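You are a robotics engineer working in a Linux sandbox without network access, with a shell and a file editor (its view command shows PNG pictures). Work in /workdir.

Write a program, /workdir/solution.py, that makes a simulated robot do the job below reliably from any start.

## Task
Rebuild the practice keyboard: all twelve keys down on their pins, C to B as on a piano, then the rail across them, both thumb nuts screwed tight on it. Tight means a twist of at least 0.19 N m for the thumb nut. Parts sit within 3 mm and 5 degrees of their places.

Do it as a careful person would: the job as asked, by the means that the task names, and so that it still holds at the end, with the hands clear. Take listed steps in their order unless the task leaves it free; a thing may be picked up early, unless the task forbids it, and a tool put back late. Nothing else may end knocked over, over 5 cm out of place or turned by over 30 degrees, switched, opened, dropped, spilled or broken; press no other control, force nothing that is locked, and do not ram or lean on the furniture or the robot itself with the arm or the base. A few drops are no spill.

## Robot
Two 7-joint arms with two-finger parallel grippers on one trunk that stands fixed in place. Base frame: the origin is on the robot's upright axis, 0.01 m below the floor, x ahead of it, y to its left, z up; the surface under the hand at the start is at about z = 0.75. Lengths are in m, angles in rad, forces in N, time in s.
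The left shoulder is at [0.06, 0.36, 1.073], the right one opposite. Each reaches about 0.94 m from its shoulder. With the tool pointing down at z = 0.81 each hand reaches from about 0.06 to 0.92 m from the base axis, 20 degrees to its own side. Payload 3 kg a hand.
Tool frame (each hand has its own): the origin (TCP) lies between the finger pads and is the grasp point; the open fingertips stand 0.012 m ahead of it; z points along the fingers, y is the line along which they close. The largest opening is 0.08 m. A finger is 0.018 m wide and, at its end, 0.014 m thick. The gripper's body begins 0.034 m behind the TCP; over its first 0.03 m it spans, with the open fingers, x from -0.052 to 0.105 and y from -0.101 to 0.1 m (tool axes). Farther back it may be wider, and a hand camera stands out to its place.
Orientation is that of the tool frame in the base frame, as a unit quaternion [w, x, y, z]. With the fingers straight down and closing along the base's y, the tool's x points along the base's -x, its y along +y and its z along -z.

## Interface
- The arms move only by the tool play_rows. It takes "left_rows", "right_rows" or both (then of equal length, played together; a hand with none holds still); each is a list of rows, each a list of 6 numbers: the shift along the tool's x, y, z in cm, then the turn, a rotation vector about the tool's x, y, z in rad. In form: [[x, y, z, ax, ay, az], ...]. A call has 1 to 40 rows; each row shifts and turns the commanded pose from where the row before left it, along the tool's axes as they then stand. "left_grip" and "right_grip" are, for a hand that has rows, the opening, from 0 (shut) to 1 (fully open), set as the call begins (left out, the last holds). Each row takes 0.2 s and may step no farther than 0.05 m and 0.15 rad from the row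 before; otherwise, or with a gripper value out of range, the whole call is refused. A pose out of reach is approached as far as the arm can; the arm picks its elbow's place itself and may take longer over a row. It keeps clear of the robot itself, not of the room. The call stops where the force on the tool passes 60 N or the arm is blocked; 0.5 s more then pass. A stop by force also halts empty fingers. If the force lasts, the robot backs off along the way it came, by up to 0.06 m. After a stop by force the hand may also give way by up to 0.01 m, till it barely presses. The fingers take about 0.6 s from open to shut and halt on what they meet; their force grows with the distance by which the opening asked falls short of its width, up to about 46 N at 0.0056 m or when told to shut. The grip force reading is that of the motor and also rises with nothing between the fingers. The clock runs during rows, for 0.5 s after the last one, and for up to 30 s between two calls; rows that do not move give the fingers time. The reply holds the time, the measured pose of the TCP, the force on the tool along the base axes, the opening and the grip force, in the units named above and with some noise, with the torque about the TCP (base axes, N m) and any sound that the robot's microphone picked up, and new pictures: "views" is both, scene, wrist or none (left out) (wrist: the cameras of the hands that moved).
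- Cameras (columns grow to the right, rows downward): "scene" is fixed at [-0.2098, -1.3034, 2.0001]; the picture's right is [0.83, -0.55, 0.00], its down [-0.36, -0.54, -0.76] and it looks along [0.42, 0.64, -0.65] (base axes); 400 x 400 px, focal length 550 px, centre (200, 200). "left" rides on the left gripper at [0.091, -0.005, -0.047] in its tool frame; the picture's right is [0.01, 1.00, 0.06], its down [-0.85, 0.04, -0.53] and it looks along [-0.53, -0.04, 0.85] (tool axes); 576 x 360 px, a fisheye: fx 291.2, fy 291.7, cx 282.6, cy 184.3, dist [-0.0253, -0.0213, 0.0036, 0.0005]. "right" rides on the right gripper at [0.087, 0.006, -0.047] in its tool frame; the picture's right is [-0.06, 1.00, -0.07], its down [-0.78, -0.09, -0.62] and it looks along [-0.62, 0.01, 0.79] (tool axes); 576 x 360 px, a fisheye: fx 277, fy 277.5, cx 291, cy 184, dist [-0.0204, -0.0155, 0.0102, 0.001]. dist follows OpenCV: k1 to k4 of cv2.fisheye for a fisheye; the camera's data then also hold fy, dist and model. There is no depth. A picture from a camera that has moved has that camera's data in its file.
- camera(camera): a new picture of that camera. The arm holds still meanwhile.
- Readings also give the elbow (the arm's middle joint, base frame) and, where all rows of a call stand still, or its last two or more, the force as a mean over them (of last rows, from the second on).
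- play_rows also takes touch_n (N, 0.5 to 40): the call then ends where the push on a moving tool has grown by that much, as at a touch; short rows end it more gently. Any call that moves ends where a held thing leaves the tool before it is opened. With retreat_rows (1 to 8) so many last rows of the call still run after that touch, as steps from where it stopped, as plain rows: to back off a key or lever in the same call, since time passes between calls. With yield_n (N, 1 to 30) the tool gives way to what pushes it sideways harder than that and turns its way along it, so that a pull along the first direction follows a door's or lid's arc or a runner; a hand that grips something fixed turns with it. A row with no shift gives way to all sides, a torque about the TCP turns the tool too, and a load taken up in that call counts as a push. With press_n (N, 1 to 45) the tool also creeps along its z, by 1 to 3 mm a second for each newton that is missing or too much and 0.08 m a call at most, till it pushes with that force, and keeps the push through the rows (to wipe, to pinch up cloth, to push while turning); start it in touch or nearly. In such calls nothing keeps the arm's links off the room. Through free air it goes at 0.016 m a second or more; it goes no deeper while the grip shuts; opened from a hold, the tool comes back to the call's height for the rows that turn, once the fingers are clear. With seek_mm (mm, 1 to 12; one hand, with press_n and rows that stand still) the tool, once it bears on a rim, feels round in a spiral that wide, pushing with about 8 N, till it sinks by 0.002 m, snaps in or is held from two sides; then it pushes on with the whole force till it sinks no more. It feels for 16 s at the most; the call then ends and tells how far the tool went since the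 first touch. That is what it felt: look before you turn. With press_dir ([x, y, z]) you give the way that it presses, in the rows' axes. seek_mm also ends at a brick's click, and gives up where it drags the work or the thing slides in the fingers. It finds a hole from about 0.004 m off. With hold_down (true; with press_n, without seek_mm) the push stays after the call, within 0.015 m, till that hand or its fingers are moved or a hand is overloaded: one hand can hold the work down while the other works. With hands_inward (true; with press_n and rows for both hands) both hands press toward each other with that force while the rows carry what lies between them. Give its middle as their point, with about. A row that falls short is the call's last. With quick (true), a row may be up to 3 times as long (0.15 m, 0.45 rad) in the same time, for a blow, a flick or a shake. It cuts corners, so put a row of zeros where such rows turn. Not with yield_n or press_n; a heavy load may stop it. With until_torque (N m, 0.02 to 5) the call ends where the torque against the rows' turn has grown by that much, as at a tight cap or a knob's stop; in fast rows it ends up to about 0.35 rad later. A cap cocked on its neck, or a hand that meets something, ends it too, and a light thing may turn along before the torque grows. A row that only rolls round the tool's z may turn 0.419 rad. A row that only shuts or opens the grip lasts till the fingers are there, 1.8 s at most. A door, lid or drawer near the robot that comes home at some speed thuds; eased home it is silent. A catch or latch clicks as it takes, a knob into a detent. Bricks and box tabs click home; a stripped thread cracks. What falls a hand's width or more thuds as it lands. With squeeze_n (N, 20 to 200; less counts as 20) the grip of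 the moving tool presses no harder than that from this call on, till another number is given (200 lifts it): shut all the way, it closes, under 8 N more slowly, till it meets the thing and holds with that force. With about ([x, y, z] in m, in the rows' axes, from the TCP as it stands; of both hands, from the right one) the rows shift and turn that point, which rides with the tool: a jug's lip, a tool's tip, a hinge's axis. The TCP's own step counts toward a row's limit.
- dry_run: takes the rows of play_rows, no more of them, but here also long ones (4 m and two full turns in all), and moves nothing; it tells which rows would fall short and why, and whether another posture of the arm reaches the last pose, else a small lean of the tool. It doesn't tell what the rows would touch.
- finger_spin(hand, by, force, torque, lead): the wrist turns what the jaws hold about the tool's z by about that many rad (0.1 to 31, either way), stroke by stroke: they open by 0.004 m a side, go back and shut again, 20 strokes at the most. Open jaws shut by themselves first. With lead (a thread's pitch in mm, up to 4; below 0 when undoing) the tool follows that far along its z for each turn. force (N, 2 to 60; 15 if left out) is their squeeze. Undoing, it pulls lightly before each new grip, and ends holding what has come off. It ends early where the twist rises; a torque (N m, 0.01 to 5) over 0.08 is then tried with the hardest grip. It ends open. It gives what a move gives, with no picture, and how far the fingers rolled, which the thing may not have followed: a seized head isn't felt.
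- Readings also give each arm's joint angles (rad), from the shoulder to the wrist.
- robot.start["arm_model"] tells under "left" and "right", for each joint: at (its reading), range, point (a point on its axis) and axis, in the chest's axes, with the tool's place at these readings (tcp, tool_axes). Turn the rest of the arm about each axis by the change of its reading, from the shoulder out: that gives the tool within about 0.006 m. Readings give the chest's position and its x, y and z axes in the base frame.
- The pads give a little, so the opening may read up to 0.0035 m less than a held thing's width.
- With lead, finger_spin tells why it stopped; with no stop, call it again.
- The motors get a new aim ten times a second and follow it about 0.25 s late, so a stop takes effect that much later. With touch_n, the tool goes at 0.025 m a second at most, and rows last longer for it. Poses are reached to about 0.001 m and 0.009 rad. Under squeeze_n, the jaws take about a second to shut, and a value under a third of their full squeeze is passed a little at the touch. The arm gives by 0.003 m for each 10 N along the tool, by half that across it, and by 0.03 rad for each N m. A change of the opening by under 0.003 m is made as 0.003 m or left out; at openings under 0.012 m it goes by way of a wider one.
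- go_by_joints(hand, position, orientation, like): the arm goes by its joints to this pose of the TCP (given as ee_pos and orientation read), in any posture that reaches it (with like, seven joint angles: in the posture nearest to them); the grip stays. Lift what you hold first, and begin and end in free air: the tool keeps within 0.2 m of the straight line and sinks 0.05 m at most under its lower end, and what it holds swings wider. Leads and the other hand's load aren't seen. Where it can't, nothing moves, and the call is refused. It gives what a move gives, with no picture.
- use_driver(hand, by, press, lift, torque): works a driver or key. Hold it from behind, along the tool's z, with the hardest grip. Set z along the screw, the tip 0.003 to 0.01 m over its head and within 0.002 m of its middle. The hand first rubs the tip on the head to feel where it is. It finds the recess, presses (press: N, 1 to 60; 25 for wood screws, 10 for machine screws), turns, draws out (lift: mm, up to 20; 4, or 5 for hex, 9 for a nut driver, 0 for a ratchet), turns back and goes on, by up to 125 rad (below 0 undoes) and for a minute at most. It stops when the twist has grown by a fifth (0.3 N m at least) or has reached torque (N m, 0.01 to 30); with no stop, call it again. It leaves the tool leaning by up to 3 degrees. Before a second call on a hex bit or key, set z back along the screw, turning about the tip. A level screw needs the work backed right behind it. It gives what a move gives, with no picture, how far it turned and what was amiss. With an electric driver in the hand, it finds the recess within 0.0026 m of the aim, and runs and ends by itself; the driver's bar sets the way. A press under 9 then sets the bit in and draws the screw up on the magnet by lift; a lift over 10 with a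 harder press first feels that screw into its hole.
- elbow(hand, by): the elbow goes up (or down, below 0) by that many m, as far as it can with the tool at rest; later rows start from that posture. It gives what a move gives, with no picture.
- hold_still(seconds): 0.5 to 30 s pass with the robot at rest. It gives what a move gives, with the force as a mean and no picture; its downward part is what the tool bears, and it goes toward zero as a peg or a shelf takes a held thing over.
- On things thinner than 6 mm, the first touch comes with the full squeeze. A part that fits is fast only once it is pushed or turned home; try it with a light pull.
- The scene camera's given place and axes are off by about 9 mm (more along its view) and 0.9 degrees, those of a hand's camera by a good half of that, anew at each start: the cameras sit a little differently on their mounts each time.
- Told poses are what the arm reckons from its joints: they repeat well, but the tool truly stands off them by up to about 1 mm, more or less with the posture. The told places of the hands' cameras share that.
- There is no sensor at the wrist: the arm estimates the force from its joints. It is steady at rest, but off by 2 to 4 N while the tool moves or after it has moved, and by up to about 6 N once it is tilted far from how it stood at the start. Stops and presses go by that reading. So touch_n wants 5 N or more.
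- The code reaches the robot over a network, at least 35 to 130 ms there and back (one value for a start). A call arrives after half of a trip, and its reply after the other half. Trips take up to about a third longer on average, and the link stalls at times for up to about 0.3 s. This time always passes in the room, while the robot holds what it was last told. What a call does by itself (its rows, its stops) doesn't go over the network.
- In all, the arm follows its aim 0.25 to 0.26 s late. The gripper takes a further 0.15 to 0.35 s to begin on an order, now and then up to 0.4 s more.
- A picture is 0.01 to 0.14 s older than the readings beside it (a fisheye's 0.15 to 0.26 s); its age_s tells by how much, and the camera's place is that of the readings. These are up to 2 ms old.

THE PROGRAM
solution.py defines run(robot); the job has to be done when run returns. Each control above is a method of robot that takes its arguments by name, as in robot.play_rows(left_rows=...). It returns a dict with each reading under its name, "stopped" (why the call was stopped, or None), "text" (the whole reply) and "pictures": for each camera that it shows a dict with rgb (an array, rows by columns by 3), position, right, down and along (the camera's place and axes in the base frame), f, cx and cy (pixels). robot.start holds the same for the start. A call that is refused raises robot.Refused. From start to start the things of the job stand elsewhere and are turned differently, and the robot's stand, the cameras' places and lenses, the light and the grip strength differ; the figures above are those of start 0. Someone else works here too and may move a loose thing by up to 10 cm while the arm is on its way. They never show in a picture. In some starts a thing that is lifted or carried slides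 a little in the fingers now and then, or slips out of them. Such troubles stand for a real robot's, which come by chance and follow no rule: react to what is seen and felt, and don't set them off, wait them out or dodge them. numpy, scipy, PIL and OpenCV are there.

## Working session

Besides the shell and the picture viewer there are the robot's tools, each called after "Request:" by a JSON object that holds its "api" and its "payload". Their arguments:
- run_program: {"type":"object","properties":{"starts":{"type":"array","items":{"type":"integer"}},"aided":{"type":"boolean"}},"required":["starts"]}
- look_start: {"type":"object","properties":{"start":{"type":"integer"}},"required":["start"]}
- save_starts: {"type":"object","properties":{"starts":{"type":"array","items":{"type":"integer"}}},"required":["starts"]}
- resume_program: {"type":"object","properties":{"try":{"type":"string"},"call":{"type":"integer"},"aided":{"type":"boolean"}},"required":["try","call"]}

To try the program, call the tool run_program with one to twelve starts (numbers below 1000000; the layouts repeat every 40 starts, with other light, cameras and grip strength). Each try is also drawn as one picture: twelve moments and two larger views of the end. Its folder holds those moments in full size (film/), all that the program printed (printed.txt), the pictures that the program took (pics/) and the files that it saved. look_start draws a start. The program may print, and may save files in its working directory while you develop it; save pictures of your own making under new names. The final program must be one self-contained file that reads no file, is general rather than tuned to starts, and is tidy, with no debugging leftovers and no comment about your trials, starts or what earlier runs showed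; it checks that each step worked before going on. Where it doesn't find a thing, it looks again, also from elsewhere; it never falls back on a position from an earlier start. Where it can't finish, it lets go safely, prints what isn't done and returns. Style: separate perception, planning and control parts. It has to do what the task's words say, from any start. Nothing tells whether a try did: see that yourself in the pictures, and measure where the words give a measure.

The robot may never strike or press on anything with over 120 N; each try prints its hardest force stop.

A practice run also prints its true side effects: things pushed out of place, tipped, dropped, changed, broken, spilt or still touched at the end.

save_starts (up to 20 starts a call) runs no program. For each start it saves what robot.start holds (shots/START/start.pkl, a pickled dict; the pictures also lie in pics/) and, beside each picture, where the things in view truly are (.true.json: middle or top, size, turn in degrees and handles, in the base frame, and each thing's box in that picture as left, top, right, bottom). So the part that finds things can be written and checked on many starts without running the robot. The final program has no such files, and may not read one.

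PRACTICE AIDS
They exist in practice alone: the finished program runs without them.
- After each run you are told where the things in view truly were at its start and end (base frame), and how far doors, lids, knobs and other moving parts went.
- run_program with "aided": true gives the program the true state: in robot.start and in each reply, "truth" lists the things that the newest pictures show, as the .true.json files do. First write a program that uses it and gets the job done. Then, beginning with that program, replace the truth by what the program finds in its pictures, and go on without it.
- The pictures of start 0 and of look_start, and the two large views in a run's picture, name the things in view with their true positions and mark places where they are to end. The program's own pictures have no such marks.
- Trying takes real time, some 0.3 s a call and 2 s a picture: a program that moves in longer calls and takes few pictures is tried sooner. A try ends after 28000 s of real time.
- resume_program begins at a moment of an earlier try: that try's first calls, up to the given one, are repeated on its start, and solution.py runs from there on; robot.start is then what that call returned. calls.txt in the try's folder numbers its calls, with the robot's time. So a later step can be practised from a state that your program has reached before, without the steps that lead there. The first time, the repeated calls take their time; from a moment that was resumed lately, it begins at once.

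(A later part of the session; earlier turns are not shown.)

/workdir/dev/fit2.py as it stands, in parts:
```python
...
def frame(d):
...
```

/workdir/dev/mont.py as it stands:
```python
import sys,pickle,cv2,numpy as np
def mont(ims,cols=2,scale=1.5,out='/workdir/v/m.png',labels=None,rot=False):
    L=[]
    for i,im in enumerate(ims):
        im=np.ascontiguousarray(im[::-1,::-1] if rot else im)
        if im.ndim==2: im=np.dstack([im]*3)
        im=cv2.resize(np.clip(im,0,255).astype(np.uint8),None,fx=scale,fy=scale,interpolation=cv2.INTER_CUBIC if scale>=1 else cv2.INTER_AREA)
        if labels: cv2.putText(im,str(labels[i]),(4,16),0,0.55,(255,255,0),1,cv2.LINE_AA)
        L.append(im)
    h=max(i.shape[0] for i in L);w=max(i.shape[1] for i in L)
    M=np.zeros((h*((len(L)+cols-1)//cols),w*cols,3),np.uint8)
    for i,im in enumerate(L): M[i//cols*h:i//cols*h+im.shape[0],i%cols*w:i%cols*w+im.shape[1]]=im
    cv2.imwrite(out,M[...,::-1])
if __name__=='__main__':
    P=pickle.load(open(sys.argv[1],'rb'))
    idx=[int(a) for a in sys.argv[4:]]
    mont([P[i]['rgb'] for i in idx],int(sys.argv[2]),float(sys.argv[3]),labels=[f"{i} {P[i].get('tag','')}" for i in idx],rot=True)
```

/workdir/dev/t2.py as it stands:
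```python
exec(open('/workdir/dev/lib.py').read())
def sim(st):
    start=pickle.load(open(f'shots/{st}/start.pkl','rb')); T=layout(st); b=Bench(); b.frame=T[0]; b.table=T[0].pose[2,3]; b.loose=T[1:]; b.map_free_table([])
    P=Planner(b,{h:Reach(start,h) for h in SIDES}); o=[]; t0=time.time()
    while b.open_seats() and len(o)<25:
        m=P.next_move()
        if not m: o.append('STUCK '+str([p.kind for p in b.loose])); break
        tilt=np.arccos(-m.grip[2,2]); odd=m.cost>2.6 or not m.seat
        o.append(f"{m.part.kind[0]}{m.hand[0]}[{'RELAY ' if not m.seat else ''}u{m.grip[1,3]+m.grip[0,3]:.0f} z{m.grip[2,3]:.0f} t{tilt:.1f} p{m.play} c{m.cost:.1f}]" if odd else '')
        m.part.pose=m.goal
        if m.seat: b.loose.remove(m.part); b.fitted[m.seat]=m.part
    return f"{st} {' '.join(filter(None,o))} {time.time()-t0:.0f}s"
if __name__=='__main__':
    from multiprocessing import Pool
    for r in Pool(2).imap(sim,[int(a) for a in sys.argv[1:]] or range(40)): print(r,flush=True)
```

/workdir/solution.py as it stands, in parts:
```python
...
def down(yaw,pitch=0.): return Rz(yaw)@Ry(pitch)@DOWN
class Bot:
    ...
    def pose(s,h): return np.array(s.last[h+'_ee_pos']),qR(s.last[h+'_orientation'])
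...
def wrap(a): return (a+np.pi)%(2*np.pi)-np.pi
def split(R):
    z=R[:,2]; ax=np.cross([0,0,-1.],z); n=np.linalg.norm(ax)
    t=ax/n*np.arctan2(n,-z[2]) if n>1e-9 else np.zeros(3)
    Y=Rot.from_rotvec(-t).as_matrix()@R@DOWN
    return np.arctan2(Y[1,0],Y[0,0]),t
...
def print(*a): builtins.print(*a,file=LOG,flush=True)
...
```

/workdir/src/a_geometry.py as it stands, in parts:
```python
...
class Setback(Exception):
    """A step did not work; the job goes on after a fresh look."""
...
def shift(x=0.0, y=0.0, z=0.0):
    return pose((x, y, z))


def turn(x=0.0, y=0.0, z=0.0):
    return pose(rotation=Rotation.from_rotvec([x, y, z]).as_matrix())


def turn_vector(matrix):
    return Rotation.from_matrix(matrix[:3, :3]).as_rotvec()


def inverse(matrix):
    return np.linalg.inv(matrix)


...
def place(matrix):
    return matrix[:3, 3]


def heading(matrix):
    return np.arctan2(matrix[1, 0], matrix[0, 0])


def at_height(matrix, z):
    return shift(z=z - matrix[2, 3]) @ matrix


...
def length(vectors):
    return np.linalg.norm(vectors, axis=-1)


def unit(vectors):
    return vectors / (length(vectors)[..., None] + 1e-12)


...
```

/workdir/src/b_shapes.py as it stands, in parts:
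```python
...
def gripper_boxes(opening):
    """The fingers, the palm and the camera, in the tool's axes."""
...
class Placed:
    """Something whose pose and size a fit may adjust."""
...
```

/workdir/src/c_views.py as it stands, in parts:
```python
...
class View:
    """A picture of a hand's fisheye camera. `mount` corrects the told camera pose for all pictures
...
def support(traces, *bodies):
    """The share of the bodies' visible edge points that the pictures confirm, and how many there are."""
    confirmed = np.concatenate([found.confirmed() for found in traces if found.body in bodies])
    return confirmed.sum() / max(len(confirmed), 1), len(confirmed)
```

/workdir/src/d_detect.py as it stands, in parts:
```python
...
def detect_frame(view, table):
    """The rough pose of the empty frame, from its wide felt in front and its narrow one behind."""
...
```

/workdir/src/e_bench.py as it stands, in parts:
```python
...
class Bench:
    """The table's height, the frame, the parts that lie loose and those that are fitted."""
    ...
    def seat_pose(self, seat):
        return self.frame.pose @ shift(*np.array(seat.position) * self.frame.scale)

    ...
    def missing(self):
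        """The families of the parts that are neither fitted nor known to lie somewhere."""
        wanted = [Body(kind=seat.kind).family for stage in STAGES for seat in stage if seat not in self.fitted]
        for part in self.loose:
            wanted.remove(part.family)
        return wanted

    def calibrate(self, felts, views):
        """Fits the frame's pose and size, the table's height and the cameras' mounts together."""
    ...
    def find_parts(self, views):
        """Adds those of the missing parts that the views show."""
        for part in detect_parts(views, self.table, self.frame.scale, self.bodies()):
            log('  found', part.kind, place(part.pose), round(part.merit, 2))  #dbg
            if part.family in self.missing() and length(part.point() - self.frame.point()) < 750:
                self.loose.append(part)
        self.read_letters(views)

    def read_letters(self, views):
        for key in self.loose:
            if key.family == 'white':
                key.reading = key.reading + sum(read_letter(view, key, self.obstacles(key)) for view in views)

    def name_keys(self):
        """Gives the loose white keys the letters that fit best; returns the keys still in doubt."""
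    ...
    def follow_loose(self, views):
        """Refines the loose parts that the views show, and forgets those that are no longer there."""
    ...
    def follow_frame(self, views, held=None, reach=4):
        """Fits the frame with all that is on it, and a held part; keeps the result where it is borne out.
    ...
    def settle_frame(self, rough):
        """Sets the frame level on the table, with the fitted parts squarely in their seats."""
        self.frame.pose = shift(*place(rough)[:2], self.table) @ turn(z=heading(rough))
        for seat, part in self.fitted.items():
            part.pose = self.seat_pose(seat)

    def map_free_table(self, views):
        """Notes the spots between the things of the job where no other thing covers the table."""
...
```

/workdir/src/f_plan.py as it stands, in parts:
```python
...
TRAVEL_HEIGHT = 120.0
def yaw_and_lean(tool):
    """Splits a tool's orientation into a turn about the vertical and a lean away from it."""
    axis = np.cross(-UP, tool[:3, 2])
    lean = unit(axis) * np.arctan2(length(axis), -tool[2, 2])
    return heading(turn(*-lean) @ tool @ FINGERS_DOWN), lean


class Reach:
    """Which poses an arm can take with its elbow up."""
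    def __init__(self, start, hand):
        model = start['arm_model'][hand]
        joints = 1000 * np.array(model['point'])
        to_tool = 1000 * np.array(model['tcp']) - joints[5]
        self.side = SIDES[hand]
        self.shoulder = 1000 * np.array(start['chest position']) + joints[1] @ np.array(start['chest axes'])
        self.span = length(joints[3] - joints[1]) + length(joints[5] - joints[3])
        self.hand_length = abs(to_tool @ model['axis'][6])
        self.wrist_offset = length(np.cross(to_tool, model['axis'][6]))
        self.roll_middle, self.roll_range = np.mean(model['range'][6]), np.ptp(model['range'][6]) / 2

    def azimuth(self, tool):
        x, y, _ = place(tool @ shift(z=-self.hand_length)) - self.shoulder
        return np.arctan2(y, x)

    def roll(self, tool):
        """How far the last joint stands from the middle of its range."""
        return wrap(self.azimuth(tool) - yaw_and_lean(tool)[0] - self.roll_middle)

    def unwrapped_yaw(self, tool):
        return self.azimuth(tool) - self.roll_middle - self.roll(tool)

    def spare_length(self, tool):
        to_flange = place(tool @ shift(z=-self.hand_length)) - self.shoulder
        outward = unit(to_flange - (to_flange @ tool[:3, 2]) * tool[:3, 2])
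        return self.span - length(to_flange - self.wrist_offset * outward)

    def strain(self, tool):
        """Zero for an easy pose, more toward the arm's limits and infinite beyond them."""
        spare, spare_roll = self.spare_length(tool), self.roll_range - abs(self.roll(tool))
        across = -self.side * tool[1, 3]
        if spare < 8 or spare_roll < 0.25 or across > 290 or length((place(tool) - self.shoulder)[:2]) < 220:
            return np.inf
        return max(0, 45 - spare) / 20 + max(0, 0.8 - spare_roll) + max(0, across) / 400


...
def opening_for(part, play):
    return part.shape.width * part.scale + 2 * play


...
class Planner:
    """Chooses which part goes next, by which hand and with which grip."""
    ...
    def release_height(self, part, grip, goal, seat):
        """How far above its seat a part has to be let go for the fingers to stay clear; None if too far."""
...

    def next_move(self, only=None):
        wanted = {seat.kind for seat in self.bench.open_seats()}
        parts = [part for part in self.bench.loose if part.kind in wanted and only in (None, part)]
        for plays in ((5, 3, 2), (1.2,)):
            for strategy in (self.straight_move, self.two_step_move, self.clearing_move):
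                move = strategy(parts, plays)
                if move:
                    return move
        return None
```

View /workdir/v/m.png

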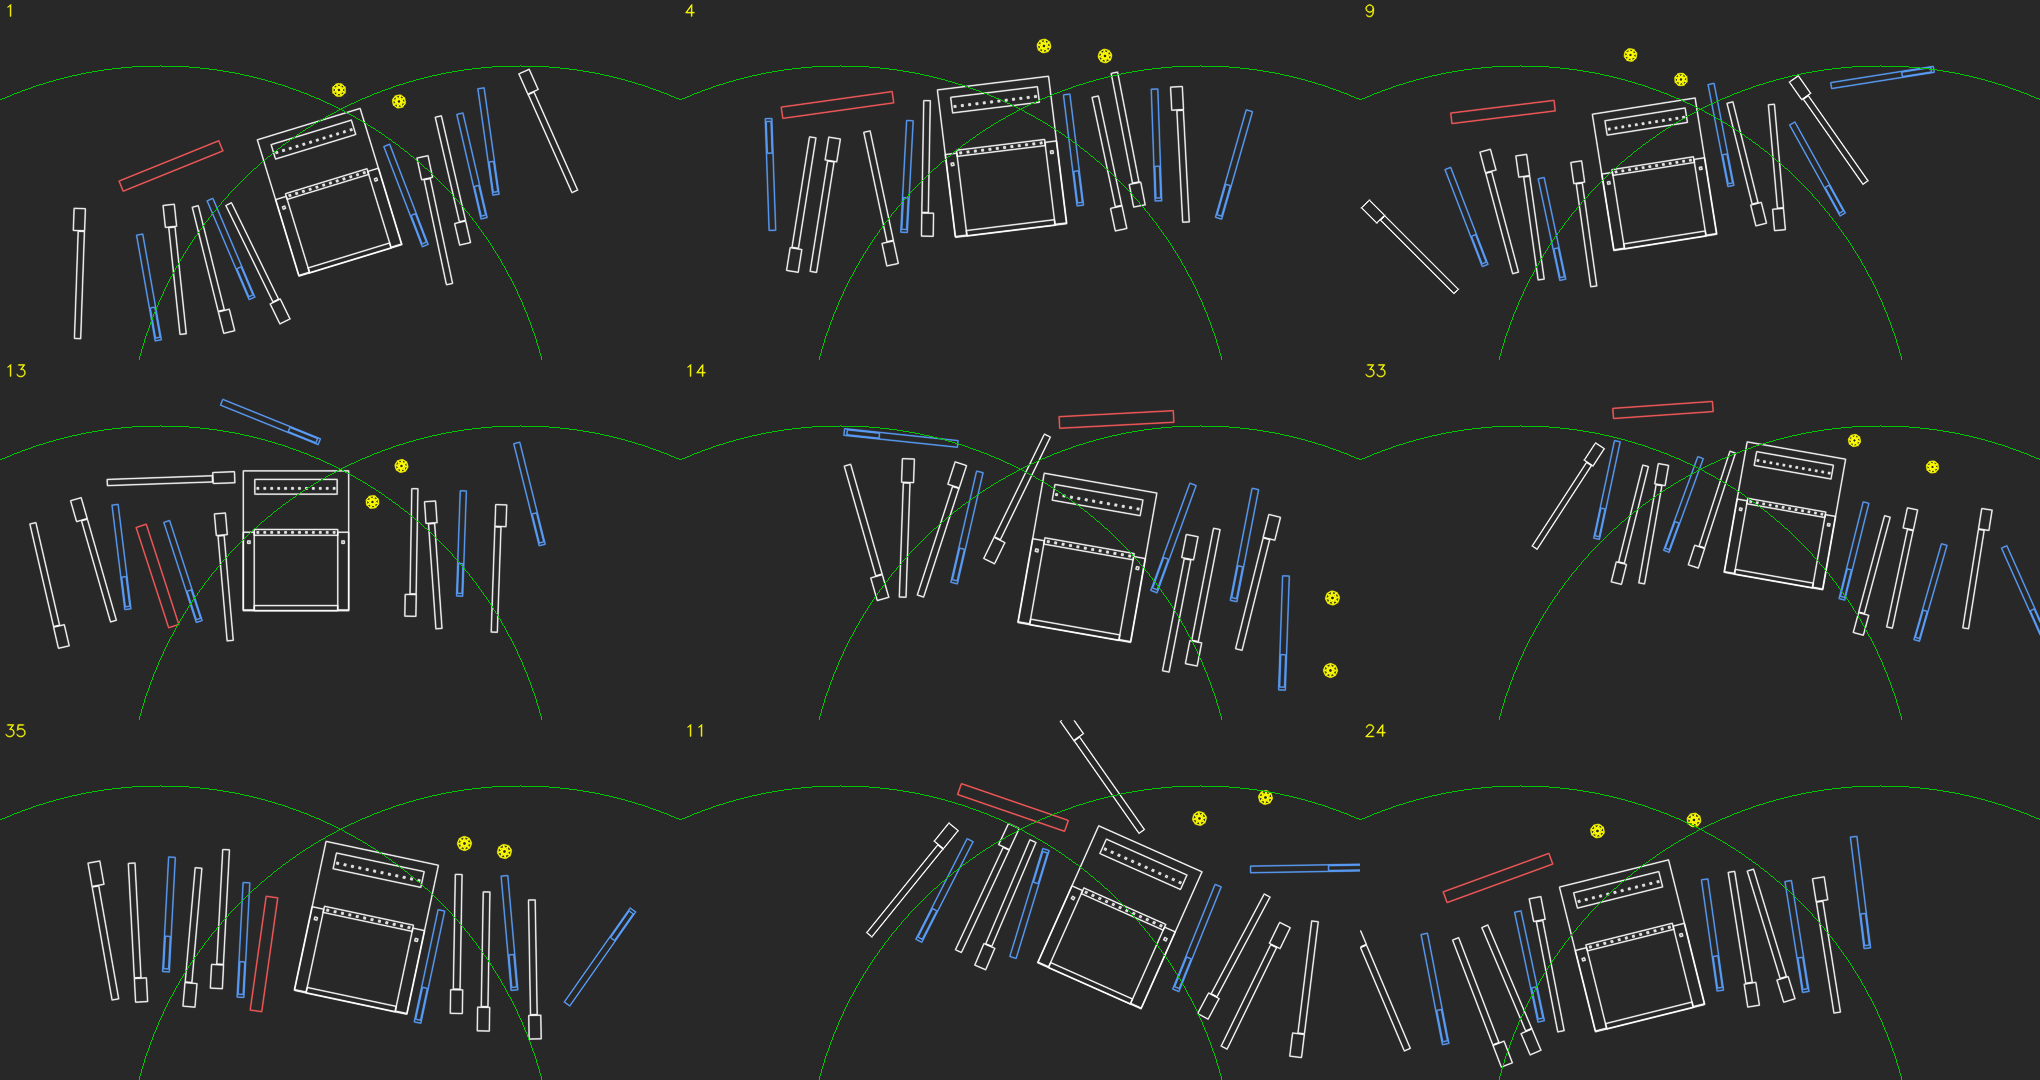

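```bash
cd /workdir && grep -o "[^'\"]*now the measured[^'\"]*" runs/00[67]_start0/log.txt | head -2; tail -n 12 runs/007_start0/log.txt | grep spin | cut -c1-400
cat > src/g_control.py <<'E'
# ======================================================================================
# Control: one arm
# ======================================================================================

STILL = [0.0] * 6
TOUCH = 9.0


class Arm:
    """Moves one hand by rows, and keeps track of the pose that it was last told."""

    def __init__(self, robot, hand):
        self.robot, self.hand = robot, hand
        self.reply = robot.start
        self.reach = Reach(robot.start, hand)
        self.mount = Placed()
        self.aim = self.tool
        camera = inverse(self.tool) @ self.view().told
        self.gaze = shift(*place(camera)) @ turn(y=np.arctan2(camera[0, 2], camera[2, 2]) + 0.12)

    def reading(self, name):
        return self.reply[f'{self.hand}_{name}']

    @property
    def tool(self):
        rotation = Rotation.from_quat(np.roll(self.reading('orientation'), -1)).as_matrix()
        return pose(1000 * np.array(self.reading('ee_pos')), rotation)

    @property
    def opening(self):
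        return 1000 * self.reading('opening')

    def holds(self, part):
        return -4.5 < self.opening - opening_for(part, 0) < 2.5

    def view(self):
        return View(self.reply['pictures'][self.hand], self.mount, self.tool, self.opening)

    def play(self, rows, opening=None, **options):
        """Plays rows; returns why they were stopped, or None."""
        if opening is not None:
            options[f'{self.hand}_grip'] = float(np.clip(opening / FULL_OPENING, 0, 1))
        for first in range(0, len(rows), 40):
            self.reply = self.robot.play_rows(**{f'{self.hand}_rows': rows[first:first + 40]}, **options)
            for row in rows[first:first + 40]:
                self.aim = self.aim @ shift(*10 * np.array(row[:3])) @ turn(*row[3:])
            if self.reply['stopped'] or 'press_n' in options or 'now the measured' in self.reply['text']:
                self.aim = self.tool
                break
        return self.reply['stopped']

    def skill(self, name, **options):
        """Runs one of the robot's own routines with this hand; returns why it stopped, or None."""
        self.reply = getattr(self.robot, name)(hand=self.hand, **options)
        self.aim = self.tool
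        return self.reply['stopped']

    def rows_to(self, target, step):
        """Rows along a straight line, turning the way round that the last joint allows."""
        start, end = (np.r_[place(tool), yaw_and_lean(tool)[1], self.reach.unwrapped_yaw(tool)]
                      for tool in (self.aim, target))
        way = end - start
        count = int(np.ceil(max(length(way[:3]) / step, (length(way[3:6]) + abs(way[6])) / 0.14, 1)))
        rows, last = [], self.aim
        for state in np.linspace(start, end, count + 1)[1:]:
            tool = shift(*state[:3]) @ turn(*state[3:6]) @ turn(z=state[6]) @ FINGERS_DOWN
            change, last = inverse(last) @ tool, tool
            rows.append(np.r_[place(change) / 10, turn_vector(change)].tolist())
        return rows

    def move(self, target, step=40.0, **options):
        """Goes through free air."""
        stopped = self.play(self.rows_to(target, step), **options)
        if stopped or length(place(self.tool) - place(target)) > 12:
            raise Setback(f'the {self.hand} hand did not get there: {stopped or "out of reach"}')

    def creep(self, target, touch=TOUCH):
        """Goes slowly, making up for how the tool stands off its aim; tells whether it met something."""
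        aim = target @ inverse(self.tool) @ self.aim
        return bool(self.play(self.rows_to(aim, 5.0), touch_n=touch))

    def home_in(self, target, tolerance=0.5):
        """Trims the measured pose toward a target close by."""
        for _ in range(4):
            error = inverse(target) @ self.tool
            if length((place(self.tool) - place(target))[:2]) < tolerance and abs(heading(error)) < tolerance / 120:
                break
            self.move(target @ inverse(self.tool) @ self.aim)
        log('  home', _, place(self.tool) - place(target), 1e3 * turn_vector(inverse(target) @ self.tool))  #dbg

    def set_fingers(self, opening):
        self.play([STILL], opening)

    def look(self):
        self.play([STILL], views='wrist')
        return self.view()

    def within_reach(self, tool):
        """This pose, drawn toward the shoulder as far as is needed to reach it."""
        inward = unit((self.reach.shoulder - place(tool)) * (1, 1, 0))
        while self.reach.spare_length(tool) < 15:
            tool = shift(*5 * inward) @ tool
        return tool

    def viewpoint(self, point, distance, yaw, slant):
        """The tool pose from which the camera looks at a point, slanting this far from straight down."""
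        gaze = shift(*point) @ turn(z=yaw) @ turn(y=-slant) @ shift(z=distance) @ FINGERS_DOWN
        return self.within_reach(gaze @ inverse(self.gaze))

    def raise_elbow(self):
        if abs(self.reading('joint angles')[2]) > 0.5:
            self.skill('elbow', by=0.15)


E
cat > src/h_job.py <<'E'
# ======================================================================================
# Control: the job
# ======================================================================================

NUT_LEAD = 1.0
NUT_TORQUE = 0.3


class Job:
    """Looks, plans and moves, one part at a time, and checks each step."""

    def __init__(self, robot):
        self.refusal = robot.Refused
        self.arms = {hand: Arm(robot, hand) for hand in SIDES}
        self.bench = Bench()
        self.planner = Planner(self.bench, {hand: arm.reach for hand, arm in self.arms.items()})
        self.parked = set()
        self.tight = set()

    # ---- getting about

    def rise(self, arm):
        """Lifts a hand straight up to the height at which it clears everything."""
        height = self.bench.table + TRAVEL_HEIGHT
        if arm.aim[2, 3] < height - 3:
            arm.move(at_height(arm.aim, height), step=14)

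    def park(self, arm):
        if arm.hand not in self.parked:
            self.rise(arm)
            arm.move(shift(350, 560 * SIDES[arm.hand], self.bench.table + 300) @ FINGERS_DOWN)
            arm.raise_elbow()
            self.parked.add(arm.hand)

    def use(self, hand):
        """Gives one arm the bench, with the other out of its way."""
        for arm in self.arms.values():
            if arm.hand != hand:
                self.park(arm)
        self.parked.discard(hand)
        self.rise(self.arms[hand])
        return self.arms[hand]

    def travel(self, arm, tool, **options):
        self.rise(arm)
        arm.move(at_height(tool, self.bench.table + TRAVEL_HEIGHT), **options)
        arm.raise_elbow()

    # ---- looking

    def look_at(self, point, distance, yaw=0.0, slant=0.3, hand=None):
        arm = self.use(hand or ('left' if point[1] > 0 else 'right'))
        tool = arm.viewpoint(point, distance, yaw, slant)
        arm.move(at_height(tool, max(tool[2, 3], self.bench.table + TRAVEL_HEIGHT)), opening=FULL_OPENING)
        return arm.look()

    def survey_views(self, hand, rounds):
        """Pictures of this hand's half of the table, from other places in each round."""
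        views = []
        for column, y in enumerate(np.array([560, 330, 100]) + 50 * (rounds % 2)):
            for x, slant in [(450, 0.0), (620, 0.15), (790, 0.4)][::(-1) ** (column + 1)]:
                point = (x - 40 * (rounds % 2), y * SIDES[hand], self.bench.table)
                views.append(self.look_at(point, 330 - 25 * (rounds % 3), 0.4 * ((rounds + 1) % 3 - 1), slant, hand))
        return views

    def frame_views(self, hand, felts):
        """Close pictures of the frame with the hand turned and tilted in many ways."""
        views = []
        for yaw, slant, distance in ((0.9, 0.5, 170), (0, 0.0, 200), (0, 0.55, 170), (-1.1, 0.4, 170),
                                     (-2.1, 0.1, 200), (-3.0, 0.5, 170)):
            reach = self.arms[hand].reach
            yaw = reach.azimuth(felts.pose) + yaw * SIDES[hand]
            views.append(self.look_at(felts.point(z=25), distance, yaw, slant, hand))
        return views

    def get_bearings(self, rounds):
        """Finds the frame, tunes the cameras on it and finds the parts."""
        views = [view for hand in SIDES for view in self.survey_views(hand, rounds)]
        felts = next(filter(None, (detect_frame(view, self.bench.table) for view in reversed(views))), None)
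        if not felts:
            raise Setback('the frame was not found')
        close = [view for hand in reversed(SIDES) for view in self.frame_views(hand, felts)]
        if not self.bench.calibrate(felts, views + close):
            raise Setback('the pictures of the frame do not agree')
        self.bench.find_parts(views)
        self.bench.map_free_table(views)

    def look_around(self, point):
        """Looks for missing parts near a point."""
        views = [self.look_at(point + (x, y, 0), 310, yaw, 0.25, 'left' if point[1] > 0 else 'right')
                 for x, y, yaw in ((-50, 70, 0.3), (60, 0, 0), (-50, -70, -0.3))]
        self.bench.follow_loose(views)
        self.bench.find_parts(views)

    def search(self, rounds):
        for hand in SIDES:
            views = self.survey_views(hand, rounds)
            self.bench.follow_loose(views)
            self.bench.find_parts(views)

    def read_keys(self):
        """Takes closer looks at white keys till their letters are beyond doubt."""
        for yaw in (0.0, 0.5, -0.5):
            for key in self.bench.name_keys():
                self.bench.read_letters([self.look_at(key.point(0, LETTER_Y, KEY_TOP), 185, yaw, 0.3)])
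        self.bench.name_keys()

    # ---- handling

    def pick_up(self, move):
        """Takes a part after a last look at it; returns the move as replanned and the part's pose in the tool."""
        arm, part = self.use(move.hand), move.part
        self.travel(arm, part.pose @ move.grip, opening=50)
        if part not in self.bench.follow_loose([arm.look()]):
            self.look_around(part.point())
        move = self.planner.refined(move) if part in self.bench.loose else None
        if not move:
            raise Setback(f'the part ({part.kind}) cannot be taken as planned')
        tool = part.pose @ move.grip
        self.travel(arm, tool, opening=opening_for(part, move.play))
        above = shift(z=26) @ tool
        if arm.creep(above):
            raise Setback('the hand met something above the part')
        arm.home_in(above, 0.5 if move.play < 3 else 0.9)
        if arm.creep(tool) and arm.tool[2, 3] > tool[2, 3] + 2:
            raise Setback('the hand met something beside the part')
        arm.set_fingers(0)
        in_tool = inverse(arm.tool) @ part.pose
        in_tool[1, 3] = inverse(move.grip)[1, 3]
        in_tool[:3, :3] = inverse(move.grip)[:3, :3]
        self.bench.loose.remove(part)
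        if not arm.holds(part):
            arm.set_fingers(max(arm.opening + 4, opening_for(part, move.play)))
            raise Setback('the fingers did not close on the part')
        self.rise(arm)
        return move, in_tool

    def lay_down(self, move, in_tool):
        arm, part = self.arms[move.hand], move.part
        tool = move.goal @ inverse(in_tool)
        self.travel(arm, tool)
        arm.creep(tool, touch=7)
        arm.set_fingers(opening_for(part, 5))
        self.rise(arm)
        part.pose = move.goal
        self.bench.loose.append(part)

    def line_up(self, move, in_tool):
        """Holds a part over its pegs and sees where both truly are; returns its pose in the tool and its goal."""
        arm, part, seat, bench = self.arms[move.hand], move.part, move.seat, self.bench
        on_frame = inverse(bench.frame.pose) @ move.goal
        clear = (seat.peg_tip - seat.position[2]) * part.scale + 9
        if arm.creep(shift(z=clear) @ move.goal @ inverse(in_tool)):
            arm.move(shift(z=8) @ arm.aim)
        view = arm.look()
        if not arm.holds(part):
            raise Setback('the part left the fingers')
        part.pose = arm.tool @ in_tool
        traces = bench.follow_frame([view], part)
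        if not traces or support(traces, part)[0] < 0.5:
            raise Setback('the part and the frame were not both seen')
        d = inverse(in_tool) @ inverse(arm.tool) @ part.pose  #dbg
        log('  held', np.round(support(traces, part), 2), place(d), 1e3 * turn_vector(d))  #dbg
        move.goal = bench.frame.pose @ on_frame
        return inverse(arm.tool) @ part.pose

    def thread_on(self, move, in_tool):
        """Lowers a part onto its pins or studs and lets go of it."""
        arm, part, seat = self.arms[move.hand], move.part, move.seat
        tips = (seat.peg_tip - seat.position[2]) * part.scale
        self.travel(arm, move.goal @ inverse(in_tool))
        for _ in range(5):
            in_tool = self.line_up(move, in_tool)
            seated = move.goal @ inverse(in_tool)
            release = self.planner.release_height(part, inverse(in_tool), move.goal, seat)
            release = seat.highest_release if release is None else release
            arm.creep(shift(z=tips + 2.5) @ seated)
            arm.home_in(shift(z=tips + 2.5) @ seated)
            arm.creep(shift(z=release + 0.5) @ seated, touch=7)
            height = arm.tool[2, 3] - seated[2, 3]
            log('  down', round(height, 1), 'of', round(release, 1), 'tips', round(tips, 1), place(arm.tool) - place(seated), arm.reading('wrist_force'))  #dbg
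            if height < tips - {'nut': 3.5, 'rail': 8}.get(part.kind, 12):
                arm.set_fingers(opening_for(part, 3))
                self.bench.fitted[seat] = part
                return
        raise Setback(f'{seat.name} would not go on')

    def tighten(self, seat, arm):
        """Spins a nut down its stud till the twist has risen to the torque."""
        nut = self.bench.fitted[seat]
        for _ in range(6):
            stud = place(self.bench.seat_pose(seat))
            arm.home_in(shift(*(stud - place(arm.tool))[:2]) @ arm.tool)
            stopped = arm.skill('finger_spin', by=30.0, lead=NUT_LEAD, torque=NUT_TORQUE)
            log('  spin', stopped, place(arm.tool) - stud, arm.reply['fingers rolled'])  #dbg
            if stopped and 'torque' in stopped:
                self.tight.add(seat)
                return
            self.bench.follow_frame([arm.look()])
        raise Setback(f'{seat.name} did not get tight')

    def check_seat(self, seat, hand):
        bench = self.bench
        arm = self.use(hand)
        view = self.look_at(bench.frame.point(0, -20, 46), 260, arm.reach.unwrapped_yaw(arm.aim), 0.25, hand)
        traces = bench.follow_frame([view])
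        if traces:  #dbg
            log('  seated', {s.name: (round(support(traces, p)[0], 2).item(), round(1e3 * wrap(heading(p.pose) - heading(bench.frame.pose)))) for s, p in bench.fitted.items() if s is seat or support(traces, p)[0] < .9})  #dbg
        bench.settle_frame(bench.frame.pose)

    # ---- the whole job

    def step(self, setbacks):
        """Does the next thing that is needed."""
        bench = self.bench
        if not bench.frame:
            self.get_bearings(setbacks)
        if bench.missing():
            self.search(setbacks + 1)
        self.read_keys()
        move = self.planner.next_move()
        if not move:
            raise Setback(f'not found: {bench.missing()}' if bench.missing() else 'no part can be taken')
        log('MOVE', move.hand, move.part.kind, move.seat and move.seat.name, place(move.grip), yaw_and_lean(move.grip), move.play, round(move.cost, 1))  #dbg
        move, in_tool = self.pick_up(move)
        if not move.seat:
            self.lay_down(move, in_tool)
            return
        self.thread_on(move, in_tool)
        if move.seat in NUT_SEATS:
            self.tighten(move.seat, self.arms[move.hand])
        self.check_seat(move.seat, move.hand)

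    def undone(self):
        return ([f'{seat.name} is not on' for stage in STAGES for seat in stage if seat not in self.bench.fitted]
                + [f'{seat.name} is not tight' for seat in NUT_SEATS if seat not in self.tight])

    def run(self):
        setbacks = 0
        while self.undone() and setbacks < 3:
            try:
                self.step(setbacks)
            except (Setback, self.refusal) as trouble:
                print('Setback:', trouble)
                log('SETBACK', trouble)  #dbg
                setbacks += 1
                if 'as planned' not in str(trouble): break  #dbg
        for arm in self.arms.values():
            self.park(arm)
        print('Not done: ' + str(len(self.undone())) if self.undone() else 'The keyboard is rebuilt.')


def run(robot):
    Job(robot).run()
E
python - <<'E'
s=open('/workdir/src/f_plan.py').read()
s=s.replace('''    def next_move(self, only=None):''','''    def refined(self, move):
        """The same move after a closer look at the part, or a like one; None if there is none any more."""
        part, obstacles = move.part, self.bench.obstacles(move.part)
        hand = part.pose @ move.grip @ gripper_boxes(opening_for(part, move.play))
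        if gap(hand, obstacles) > min(0.6 * move.play, 2.5):
            return move
        other = self.next_move(only=part)
        return other if other and other.part is part and other.hand == move.hand else None

    def next_move(self, only=None):''')
open('/workdir/src/f_plan.py','w').write(s)
E
cat > dev/wrap.py <<'E'


# ---- development wrapper
import pickle, traceback
np.set_printoptions(suppress=True, linewidth=220, precision=2)
_LOG = open('log.txt', 'w'); _N = [0, 0.0]; _REC = []
def log(*a): print(f'{_N[0]:3d} {_N[1]:4.0f}', *a, file=_LOG, flush=True)
class _Spy:
    def __init__(s, r): s.r = r; s.start = r.start; s.Refused = r.Refused; s.keep('start', {}, r.start)
    def keep(s, name, k, rep):
        d = dict(rep); d['pictures'] = {c: {a: b for a, b in p.items() if a != 'rgb'} for c, p in (rep.get('pictures') or {}).items()}; _REC.append((name, k, d))
    def __getattr__(s, name):
        def call(**k):
            rep = getattr(s.r, name)(**k); _N[0] += 1; _N[1] = rep.get('clock', _N[1]); s.keep(name, k, rep)
            extra = [l for l in rep['text'].split('\n') if not l.startswith(('left_', 'right_', 'chest', 'clock', 'stops so', 'fingers rolled', 'strokes'))]
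            if extra: log('    >', name, extra)
            return rep
        return call
def run(robot):
    job = Job(_Spy(robot))
    try: job.run()
    except Exception: log(traceback.format_exc()); print('CRASH', traceback.format_exc()[-300:])
    finally: pickle.dump(_REC, open('rec.pkl', 'wb'))
E
cat > dev/build.py <<'E'
import glob,sys
s=''.join(open(f).read() for f in sorted(glob.glob('/workdir/src/*.py')))
if 'final' in sys.argv: s=''.join(l for l in s.splitlines(True) if '#dbg' not in l)
else: s+=open('/workdir/dev/wrap.py').read()+''.join(open(a).read() for a in sys.argv[1:])
compile(s,'s','exec'); open('/workdir/solution.py','w').write(s); print(s.count('\n'),'lines')
E
python dev/build.py
```

```text
spin t 97.2 p [98.2 -5.2 87.1] e [0. 0. 0.] [0. 0. 0.] F [-0.7, -0.3, 1.6] T 0.05 op 0.0392 0.1 ['fingers rolled: 6.004', 'strokes: 3'] 
spin t 164.2 p [97.7 -6.4 83.8] e [0. 0. 0.] [0. 0. 0.] F [-0.8, 1.1, 0.8] T 0.04 op 0.0392 0.1 ['fingers rolled: 17.104', 'strokes: 6'] 
spin t 229.2 p [99.2 -6.1 82.7] e [0. 0. 0.] [0. 0. 0.] F [-1.1, -0.4, -0.6] T 0.13 op 0.0392 0.1 ['fingers rolled: 15.708', 'strokes: 6'] 
spin t 276.7 p [99.5 -5.9 81.8] e [0. 0. 0.] [0. 0. 0.] F [-1.0, -0.8, 0.9] T 0.05 op 0.0392 0.2 ['fingers rolled: 6.772', 'strokes: 5', 'stopped: the twist at the wrist rose to the torque asked for'] STOP
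1449 lines
```

Request:
{"api": "run_program", "payload": {"starts": [0,2,7], "aided": true}}

```text
start 0: the program ran to its end; ended at 120 s after 66 calls; force stops 0; side effects: none; picture: runs/009_start0/film.png
truly, at the start (base frame, m): practice keyboard frame middle [0.493, -0.098, 0.788], turned -109.0 degrees; white c key middle [0.522, -0.446, 0.758], turned 66.0 degrees; black key middle [0.496, -0.256, 0.763], turned -110.0 degrees; white d key middle [0.676, 0.318, 0.758], turned 77.0 degrees; black key middle [0.589, 0.09, 0.763], turned -97.0 degrees; white e key middle [0.536, 0.145, 0.758], turned -93.0 degrees; white f key middle [0.556, 0.031, 0.758], turned -113.0 degrees; black key middle [0.611, 0.257, 0.763], turned -96.0 degrees; white g key middle [0.545, 0.217, 0.758], turned 85.0 degrees; black key middle [0.678, -0.204, 0.763], turned -29.0 degrees; white a key middle [0.493, -0.382, 0.758], turned -111.0 degrees; black key middle [0.377, -0.541, 0.763], turned -123.0 degrees; white b key middle [0.469, -0.313, 0.758], turned 79.0 degrees; key rail middle [0.77, 0.138, 0.757], turned -89.0 degrees; thumb nut middle [0.746, -0.024, 0.758], turned 19.0 degrees; thumb nut middle [0.585, -0.61, 0.758], turned -136.0 degrees
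truly, at the end (base frame, m): practice keyboard frame middle [0.493, -0.098, 0.788], turned -109.0 degrees; white c key middle [0.522, -0.446, 0.758], turned 66.0 degrees; black key middle [0.496, -0.256, 0.763], turned -110.0 degrees; white d key middle [0.676, 0.318, 0.758], turned 77.0 degrees; black key middle [0.589, 0.09, 0.763], turned -97.0 degrees; white e key middle [0.536, 0.145, 0.758], turned -93.0 degrees; white f key middle [0.556, 0.031, 0.758], turned -113.0 degrees; black key middle [0.611, 0.257, 0.763], turned -96.0 degrees; white g key middle [0.545, 0.217, 0.758], turned 85.0 degrees; black key middle [0.678, -0.204, 0.763], turned -29.0 degrees; white a key middle [0.493, -0.382, 0.758], turned -111.0 degrees; black key middle [0.377, -0.541, 0.763], turned -123.0 degrees; white b key middle [0.469, -0.313, 0.758], turned 79.0 degrees; key rail middle [0.77, 0.138, 0.757], turned -89.0 degrees; thumb nut middle [0.746, -0.024, 0.758], turned 19.0 degrees; thumb nut middle [0.585, -0.61, 0.758], turned -136.0 degrees
Setback: the left hand did not get there: out of reach
CRASH @ FINGERS_DOWN)
    ~~~~~~~~^^^^^^^^^^^^^^^^^^^^^^^^^^^^^^^^^^^^^^^^^^^^^^^^^^^^^^^^^^^^^^^^^^^^^^^^^^
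  File "solution.py", line 1133, in move
    raise Setback(f'the {self.hand} hand did not get there: {stopped or "out of reach"}')
<run_path>.Setback: the left hand did not get there: out of reach

start 2: the program ran to its end; ended at 118 s after 66 calls; force stops 0; side effects: none; picture: runs/009_start2/film.png
truly, at the start (base frame, m): practice keyboard frame middle [0.579, 0.008, 0.782], turned -89.0 degrees; white c key middle [0.609, 0.16, 0.751], turned -99.0 degrees; black key middle [0.523, -0.159, 0.757], turned -106.0 degrees; white d key middle [0.599, 0.271, 0.751], turned 85.0 degrees; black key middle [0.592, 0.214, 0.757], turned -91.0 degrees; white e key middle [0.623, 0.412, 0.751], turned -95.0 degrees; white f key middle [0.657, 0.338, 0.751], turned -80.0 degrees; black key middle [0.68, 0.497, 0.757], turned 77.0 degrees; white g key middle [0.521, -0.197, 0.751], turned -106.0 degrees; black key middle [0.728, -0.394, 0.757], turned 179.0 degrees; white a key middle [0.508, -0.333, 0.751], turned -108.0 degrees; black key middle [0.46, -0.527, 0.757], turned -35.0 degrees; white b key middle [0.508, -0.286, 0.751], turned 79.0 degrees; key rail middle [0.84, 0.244, 0.75], turned -102.0 degrees; thumb nut middle [0.774, -0.096, 0.751], turned 105.0 degrees; thumb nut middle [0.599, -0.477, 0.751], turned -154.0 degrees
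truly, at the end (base frame, m): practice keyboard frame middle [0.579, 0.008, 0.782], turned -89.0 degrees; white c key middle [0.609, 0.16, 0.751], turned -99.0 degrees; black key middle [0.523, -0.159, 0.757], turned -106.0 degrees; white d key middle [0.599, 0.271, 0.751], turned 85.0 degrees; black key middle [0.592, 0.214, 0.757], turned -91.0 degrees; white e key middle [0.623, 0.412, 0.751], turned -95.0 degrees; white f key middle [0.657, 0.338, 0.751], turned -80.0 degrees; black key middle [0.68, 0.497, 0.757], turned 77.0 degrees; white g key middle [0.521, -0.197, 0.751], turned -106.0 degrees; black key middle [0.728, -0.394, 0.757], turned 179.0 degrees; white a key middle [0.508, -0.333, 0.751], turned -108.0 degrees; black key middle [0.46, -0.527, 0.757], turned -35.0 degrees; white b key middle [0.508, -0.286, 0.751], turned 79.0 degrees; key rail middle [0.84, 0.244, 0.75], turned -102.0 degrees; thumb nut middle [0.774, -0.096, 0.751], turned 105.0 degrees; thumb nut middle [0.599, -0.477, 0.751], turned -154.0 degrees
Setback: the left hand did not get there: out of reach
CRASH @ FINGERS_DOWN)
    ~~~~~~~~^^^^^^^^^^^^^^^^^^^^^^^^^^^^^^^^^^^^^^^^^^^^^^^^^^^^^^^^^^^^^^^^^^^^^^^^^^
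  File "solution.py", line 1133, in move
    raise Setback(f'the {self.hand} hand did not get there: {stopped or "out of reach"}')
<run_path>.Setback: the left hand did not get there: out of reach

start 7: the program ran to its end; ended at 115 s after 67 calls; force stops 0; side effects: none; picture: runs/009_start7/film.png
truly, at the start (base frame, m): practice keyboard frame middle [0.552, -0.146, 0.777], turned -93.0 degrees; white c key middle [0.532, 0.144, 0.748], turned -106.0 degrees; black key middle [0.54, -0.309, 0.753], turned -108.0 degrees; white d key middle [0.468, -0.381, 0.748], turned 82.0 degrees; black key middle [0.522, 0.047, 0.753], turned -107.0 degrees; white e key middle [0.438, -0.44, 0.748], turned -94.0 degrees; white f key middle [0.548, -0.009, 0.748], turned -100.0 degrees; black key middle [0.573, 0.199, 0.753], turned -93.0 degrees; white g key middle [0.635, 0.234, 0.748], turned -94.0 degrees; black key middle [0.465, -0.484, 0.753], turned -98.0 degrees; white a key middle [0.428, -0.512, 0.748], turned 78.0 degrees; black key middle [0.403, -0.658, 0.753], turned 125.0 degrees; white b key middle [0.514, 0.102, 0.748], turned -97.0 degrees; key rail middle [0.738, 0.079, 0.747], turned -110.0 degrees; thumb nut middle [0.675, -0.328, 0.748], turned 68.0 degrees; thumb nut middle [0.713, -0.222, 0.748], turned 132.0 degrees
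truly, at the end (base frame, m): practice keyboard frame middle [0.552, -0.146, 0.777], turned -93.0 degrees; white c key middle [0.532, 0.144, 0.748], turned -106.0 degrees; black key middle [0.54, -0.309, 0.753], turned -108.0 degrees; white d key middle [0.468, -0.381, 0.748], turned 82.0 degrees; black key middle [0.522, 0.047, 0.753], turned -107.0 degrees; white e key middle [0.438, -0.44, 0.748], turned -94.0 degrees; white f key middle [0.548, -0.009, 0.748], turned -100.0 degrees; black key middle [0.573, 0.199, 0.753], turned -93.0 degrees; white g key middle [0.635, 0.234, 0.748], turned -94.0 degrees; black key middle [0.465, -0.484, 0.753], turned -98.0 degrees; white a key middle [0.428, -0.512, 0.748], turned 78.0 degrees; black key middle [0.403, -0.658, 0.753], turned 125.0 degrees; white b key middle [0.514, 0.102, 0.748], turned -97.0 degrees; key rail middle [0.738, 0.079, 0.747], turned -110.0 degrees; thumb nut middle [0.675, -0.328, 0.748], turned 68.0 degrees; thumb nut middle [0.713, -0.222, 0.748], turned 132.0 degrees
Setback: the left hand did not get there: out of reach
CRASH @ FINGERS_DOWN)
    ~~~~~~~~^^^^^^^^^^^^^^^^^^^^^^^^^^^^^^^^^^^^^^^^^^^^^^^^^^^^^^^^^^^^^^^^^^^^^^^^^^
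  File "solution.py", line 1133, in move
    raise Setback(f'the {self.hand} hand did not get there: {stopped or "out of reach"}')
<run_path>.Setback: the left hand did not get there: out of reach
```

```bash
cd /workdir && cut -c1-420 runs/009_start0/log.txt | grep -v '^ *\(File\|~\|self\)' | head -12; python - <<'E'
import pickle
R=pickle.load(open('runs/009_start0/rec.pkl','rb'))
for i,(n,k,d) in enumerate(R):
    if i>38 and 'views' not in k:
        h='left' if 'left_rows' in k or k.get('hand')=='left' else 'right'; print(i,n[:5],h[0],d[h+'_ee_pos'],d[h+'_joint angles'])
E
```

```text
  1    2     > play_rows ["right joints allow a turn about the tool's z of: [3.665, -4.014]"]
  2    5     > play_rows ["left joints allow a turn about the tool's z of: [3.491, -2.618]"]
  3    6     > play_rows ["left joints allow a turn about the tool's z of: [3.491, -2.618]"]
  4    8     > play_rows ["left joints allow a turn about the tool's z of: [3.491, -2.967]"]
  5   10     > play_rows ["left joints allow a turn about the tool's z of: [3.491, -2.967]"]
  6   11     > play_rows ["left joints allow a turn about the tool's z of: [3.316, -2.443]"]
  7   12     > play_rows ["left joints allow a turn about the tool's z of: [3.316, -2.443]"]
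  8   14     > play_rows ["left joints allow a turn about the tool's z of: [3.665, -1.92]"]
  9   15     > play_rows ["left joints allow a turn about the tool's z of: [3.665, -1.92]"]
 10   16     > play_rows ["left joints allow a turn about the tool's z of: [3.84, -2.094]"]
 11   17     > play_rows ["left joints allow a turn about the tool's z of: [3.84, -2.094]"]
 12   18     > play_rows ["left joints allow a turn about the tool's z of: [4.014, -2.269]"]
39 play_ r [0.4965, -0.1083, 0.87] [0.443, 0.223, 0.072, 2.367, 0.04, 0.583, 0.84]
41 play_ r [0.5416, -0.0812, 0.8864] [0.405, 0.585, 0.143, 1.688, -0.077, 1.424, 0.042]
43 play_ r [0.4966, -0.1078, 0.8705] [0.36, 0.216, 0.157, 2.389, -0.065, 0.534, 0.033]
45 play_ r [0.499, -0.0886, 0.8688] [0.316, 0.278, 0.258, 2.283, -0.316, 0.686, -0.815]
47 play_ r [0.4634, -0.0786, 0.89] [0.394, 0.133, 0.264, 2.464, -0.939, 0.56, -1.173]
49 play_ r [0.4895, -0.0987, 0.8699] [0.031, 0.232, 0.492, 2.419, -0.246, 0.482, -2.813]
51 play_ r [0.3497, -0.5601, 1.0451] [-0.873, -0.609, 0.26, 2.705, 0.173, 1.035, -0.747]
52 play_ l [0.5065, -0.0954, 0.8786] [0.531, 0.52, 0.29, 1.897, -0.283, 0.728, 1.077]
54 play_ l [0.5372, -0.1394, 0.8897] [0.604, 1.045, 0.403, 0.915, -0.314, 1.679, 0.119]
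56 play_ l [0.5036, -0.1023, 0.8792] [0.367, 0.532, 0.456, 1.946, -0.38, 0.628, 0.243]
58 play_ l [0.4925, -0.1237, 0.8767] [0.29, 0.661, 0.63, 1.784, -0.534, 0.892, -0.744]
60 play_ l [0.4477, -0.1179, 0.8954] [0.305, 0.501, 0.675, 2.011, -0.923, 0.803, -1.332]
62 play_ l [0.4801, -0.0986, 0.8801] [1.934, 1.613, -1.63, 1.805, 1.559, 1.651, 2.072]
63 play_ l [0.4796, -0.0995, 0.8799] [1.934, 1.613, -1.63, 1.805, 1.559, 1.649, 2.073]
65 play_ l [0.693, 0.5398, 1.0458] [0.716, 0.955, -1.452, 1.592, 0.974, 1.468, -1.332]
66 play_ l [0.6925, 0.5395, 1.0454] [0.724, 0.976, -1.471, 1.597, 0.995, 1.478, -1.335]
```

```bash
cd /workdir && python - <<'E'
s=open('src/f_plan.py').read()
s=s.replace("""        self.roll_middle, self.roll_range = np.mean(model['range'][6]), np.ptp(model['range'][6]) / 2
""","""        self.roll_middle = np.mean(model['range'][6]) * np.sign(to_tool @ model['axis'][6])
        self.roll_range = np.ptp(model['range'][6]) / 2
""")
s=s.replace("""        spare, spare_roll = self.spare_length(tool), self.roll_range - abs(self.roll(tool))
""","""        sideways_lean = abs((turn(z=-self.azimuth(tool)) @ tool)[1, 2])
        spare, spare_roll = self.spare_length(tool), self.roll_range - abs(self.roll(tool)) - 1.5 * sideways_lean
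""")
open('src/f_plan.py','w').write(s)
s=open('dev/wrap.py').read().replace("('left_', 'right_',","('left', 'right',").replace("traceback.format_exc()[-300:]","traceback.format_exc()[-80:]")
open('dev/wrap.py','w').write(s)
E
python dev/build.py
```

```text
1451 lines
```

Request:
{"api": "run_program", "payload": {"starts": [0,2], "aided": true}}

```text
start 0: the program ran to its end; ended at 296 s after 171 calls; force stops 0; side effects: none; picture: runs/010_start0/film.png
truly, at the start (base frame, m): practice keyboard frame middle [0.493, -0.098, 0.788], turned -109.0 degrees; white c key middle [0.522, -0.446, 0.758], turned 66.0 degrees; black key middle [0.496, -0.256, 0.763], turned -110.0 degrees; white d key middle [0.676, 0.318, 0.758], turned 77.0 degrees; black key middle [0.589, 0.09, 0.763], turned -97.0 degrees; white e key middle [0.536, 0.145, 0.758], turned -93.0 degrees; white f key middle [0.556, 0.031, 0.758], turned -113.0 degrees; black key middle [0.611, 0.257, 0.763], turned -96.0 degrees; white g key middle [0.545, 0.217, 0.758], turned 85.0 degrees; black key middle [0.678, -0.204, 0.763], turned -29.0 degrees; white a key middle [0.493, -0.382, 0.758], turned -111.0 degrees; black key middle [0.377, -0.541, 0.763], turned -123.0 degrees; white b key middle [0.469, -0.313, 0.758], turned 79.0 degrees; key rail middle [0.77, 0.138, 0.757], turned -89.0 degrees; thumb nut middle [0.746, -0.024, 0.758], turned 19.0 degrees; thumb nut middle [0.585, -0.61, 0.758], turned -136.0 degrees
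truly, at the end (base frame, m): practice keyboard frame middle [0.493, -0.098, 0.788], turned -109.0 degrees; white c key middle [0.522, -0.446, 0.758], turned 66.0 degrees; black key middle [0.527, -0.074, 0.794], turned -109.0 degrees; white d key middle [0.676, 0.318, 0.758], turned 77.0 degrees; black key middle [0.514, -0.114, 0.794], turned -109.0 degrees; white e key middle [0.536, 0.145, 0.758], turned -93.0 degrees; white f key middle [0.556, 0.031, 0.758], turned -113.0 degrees; black key middle [0.496, -0.165, 0.794], turned -109.0 degrees; white g key middle [0.545, 0.217, 0.758], turned 85.0 degrees; black key middle [0.505, -0.14, 0.794], turned -109.0 degrees; white a key middle [0.55, -0.387, 0.758], turned -110.0 degrees; black key middle [0.536, -0.047, 0.794], turned -109.0 degrees; white b key middle [0.469, -0.313, 0.758], turned 79.0 degrees; key rail middle [0.77, 0.138, 0.757], turned -89.0 degrees; thumb nut middle [0.746, -0.024, 0.758], turned 19.0 degrees; thumb nut middle [0.585, -0.61, 0.758], turned -136.0 degrees
Setback: the hand met something beside the part
Not done: 12

start 2: the program ran to its end; ended at 178 s after 99 calls; force stops 0; side effects: octave sharp2 is still touched; picture: runs/010_start2/film.png
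truly, at the start (base frame, m): practice keyboard frame middle [0.579, 0.008, 0.782], turned -89.0 degrees; white c key middle [0.609, 0.16, 0.751], turned -99.0 degrees; black key middle [0.523, -0.159, 0.757], turned -106.0 degrees; white d key middle [0.599, 0.271, 0.751], turned 85.0 degrees; black key middle [0.592, 0.214, 0.757], turned -91.0 degrees; white e key middle [0.623, 0.412, 0.751], turned -95.0 degrees; white f key middle [0.657, 0.338, 0.751], turned -80.0 degrees; black key middle [0.68, 0.497, 0.757], turned 77.0 degrees; white g key middle [0.521, -0.197, 0.751], turned -106.0 degrees; black key middle [0.728, -0.394, 0.757], turned 179.0 degrees; white a key middle [0.508, -0.333, 0.751], turned -108.0 degrees; black key middle [0.46, -0.527, 0.757], turned -35.0 degrees; white b key middle [0.508, -0.286, 0.751], turned 79.0 degrees; key rail middle [0.84, 0.244, 0.75], turned -102.0 degrees; thumb nut middle [0.774, -0.096, 0.751], turned 105.0 degrees; thumb nut middle [0.599, -0.477, 0.751], turned -154.0 degrees
truly, at the end (base frame, m): practice keyboard frame middle [0.579, 0.008, 0.782], turned -89.0 degrees; white c key middle [0.609, 0.16, 0.751], turned -99.0 degrees; black key middle [0.523, -0.159, 0.757], turned -106.0 degrees; white d key middle [0.599, 0.271, 0.751], turned 85.0 degrees; black key middle [0.592, 0.214, 0.757], turned -91.0 degrees; white e key middle [0.623, 0.412, 0.751], turned -95.0 degrees; white f key middle [0.657, 0.338, 0.751], turned -80.0 degrees; black key middle [0.371, 0.56, 1.033], turned 90.0 degrees; white g key middle [0.521, -0.197, 0.751], turned -106.0 degrees; black key middle [0.604, -0.028, 0.788], turned -89.0 degrees; white a key middle [0.508, -0.333, 0.751], turned -108.0 degrees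; black key middle [0.46, -0.527, 0.757], turned -35.0 degrees; white b key middle [0.508, -0.286, 0.751], turned 79.0 degrees; key rail middle [0.84, 0.244, 0.75], turned -102.0 degrees; thumb nut middle [0.774, -0.096, 0.751], turned 105.0 degrees; thumb nut middle [0.599, -0.477, 0.751], turned -154.0 degrees
Setback: the part and the frame were not both seen
Not done: 16
```

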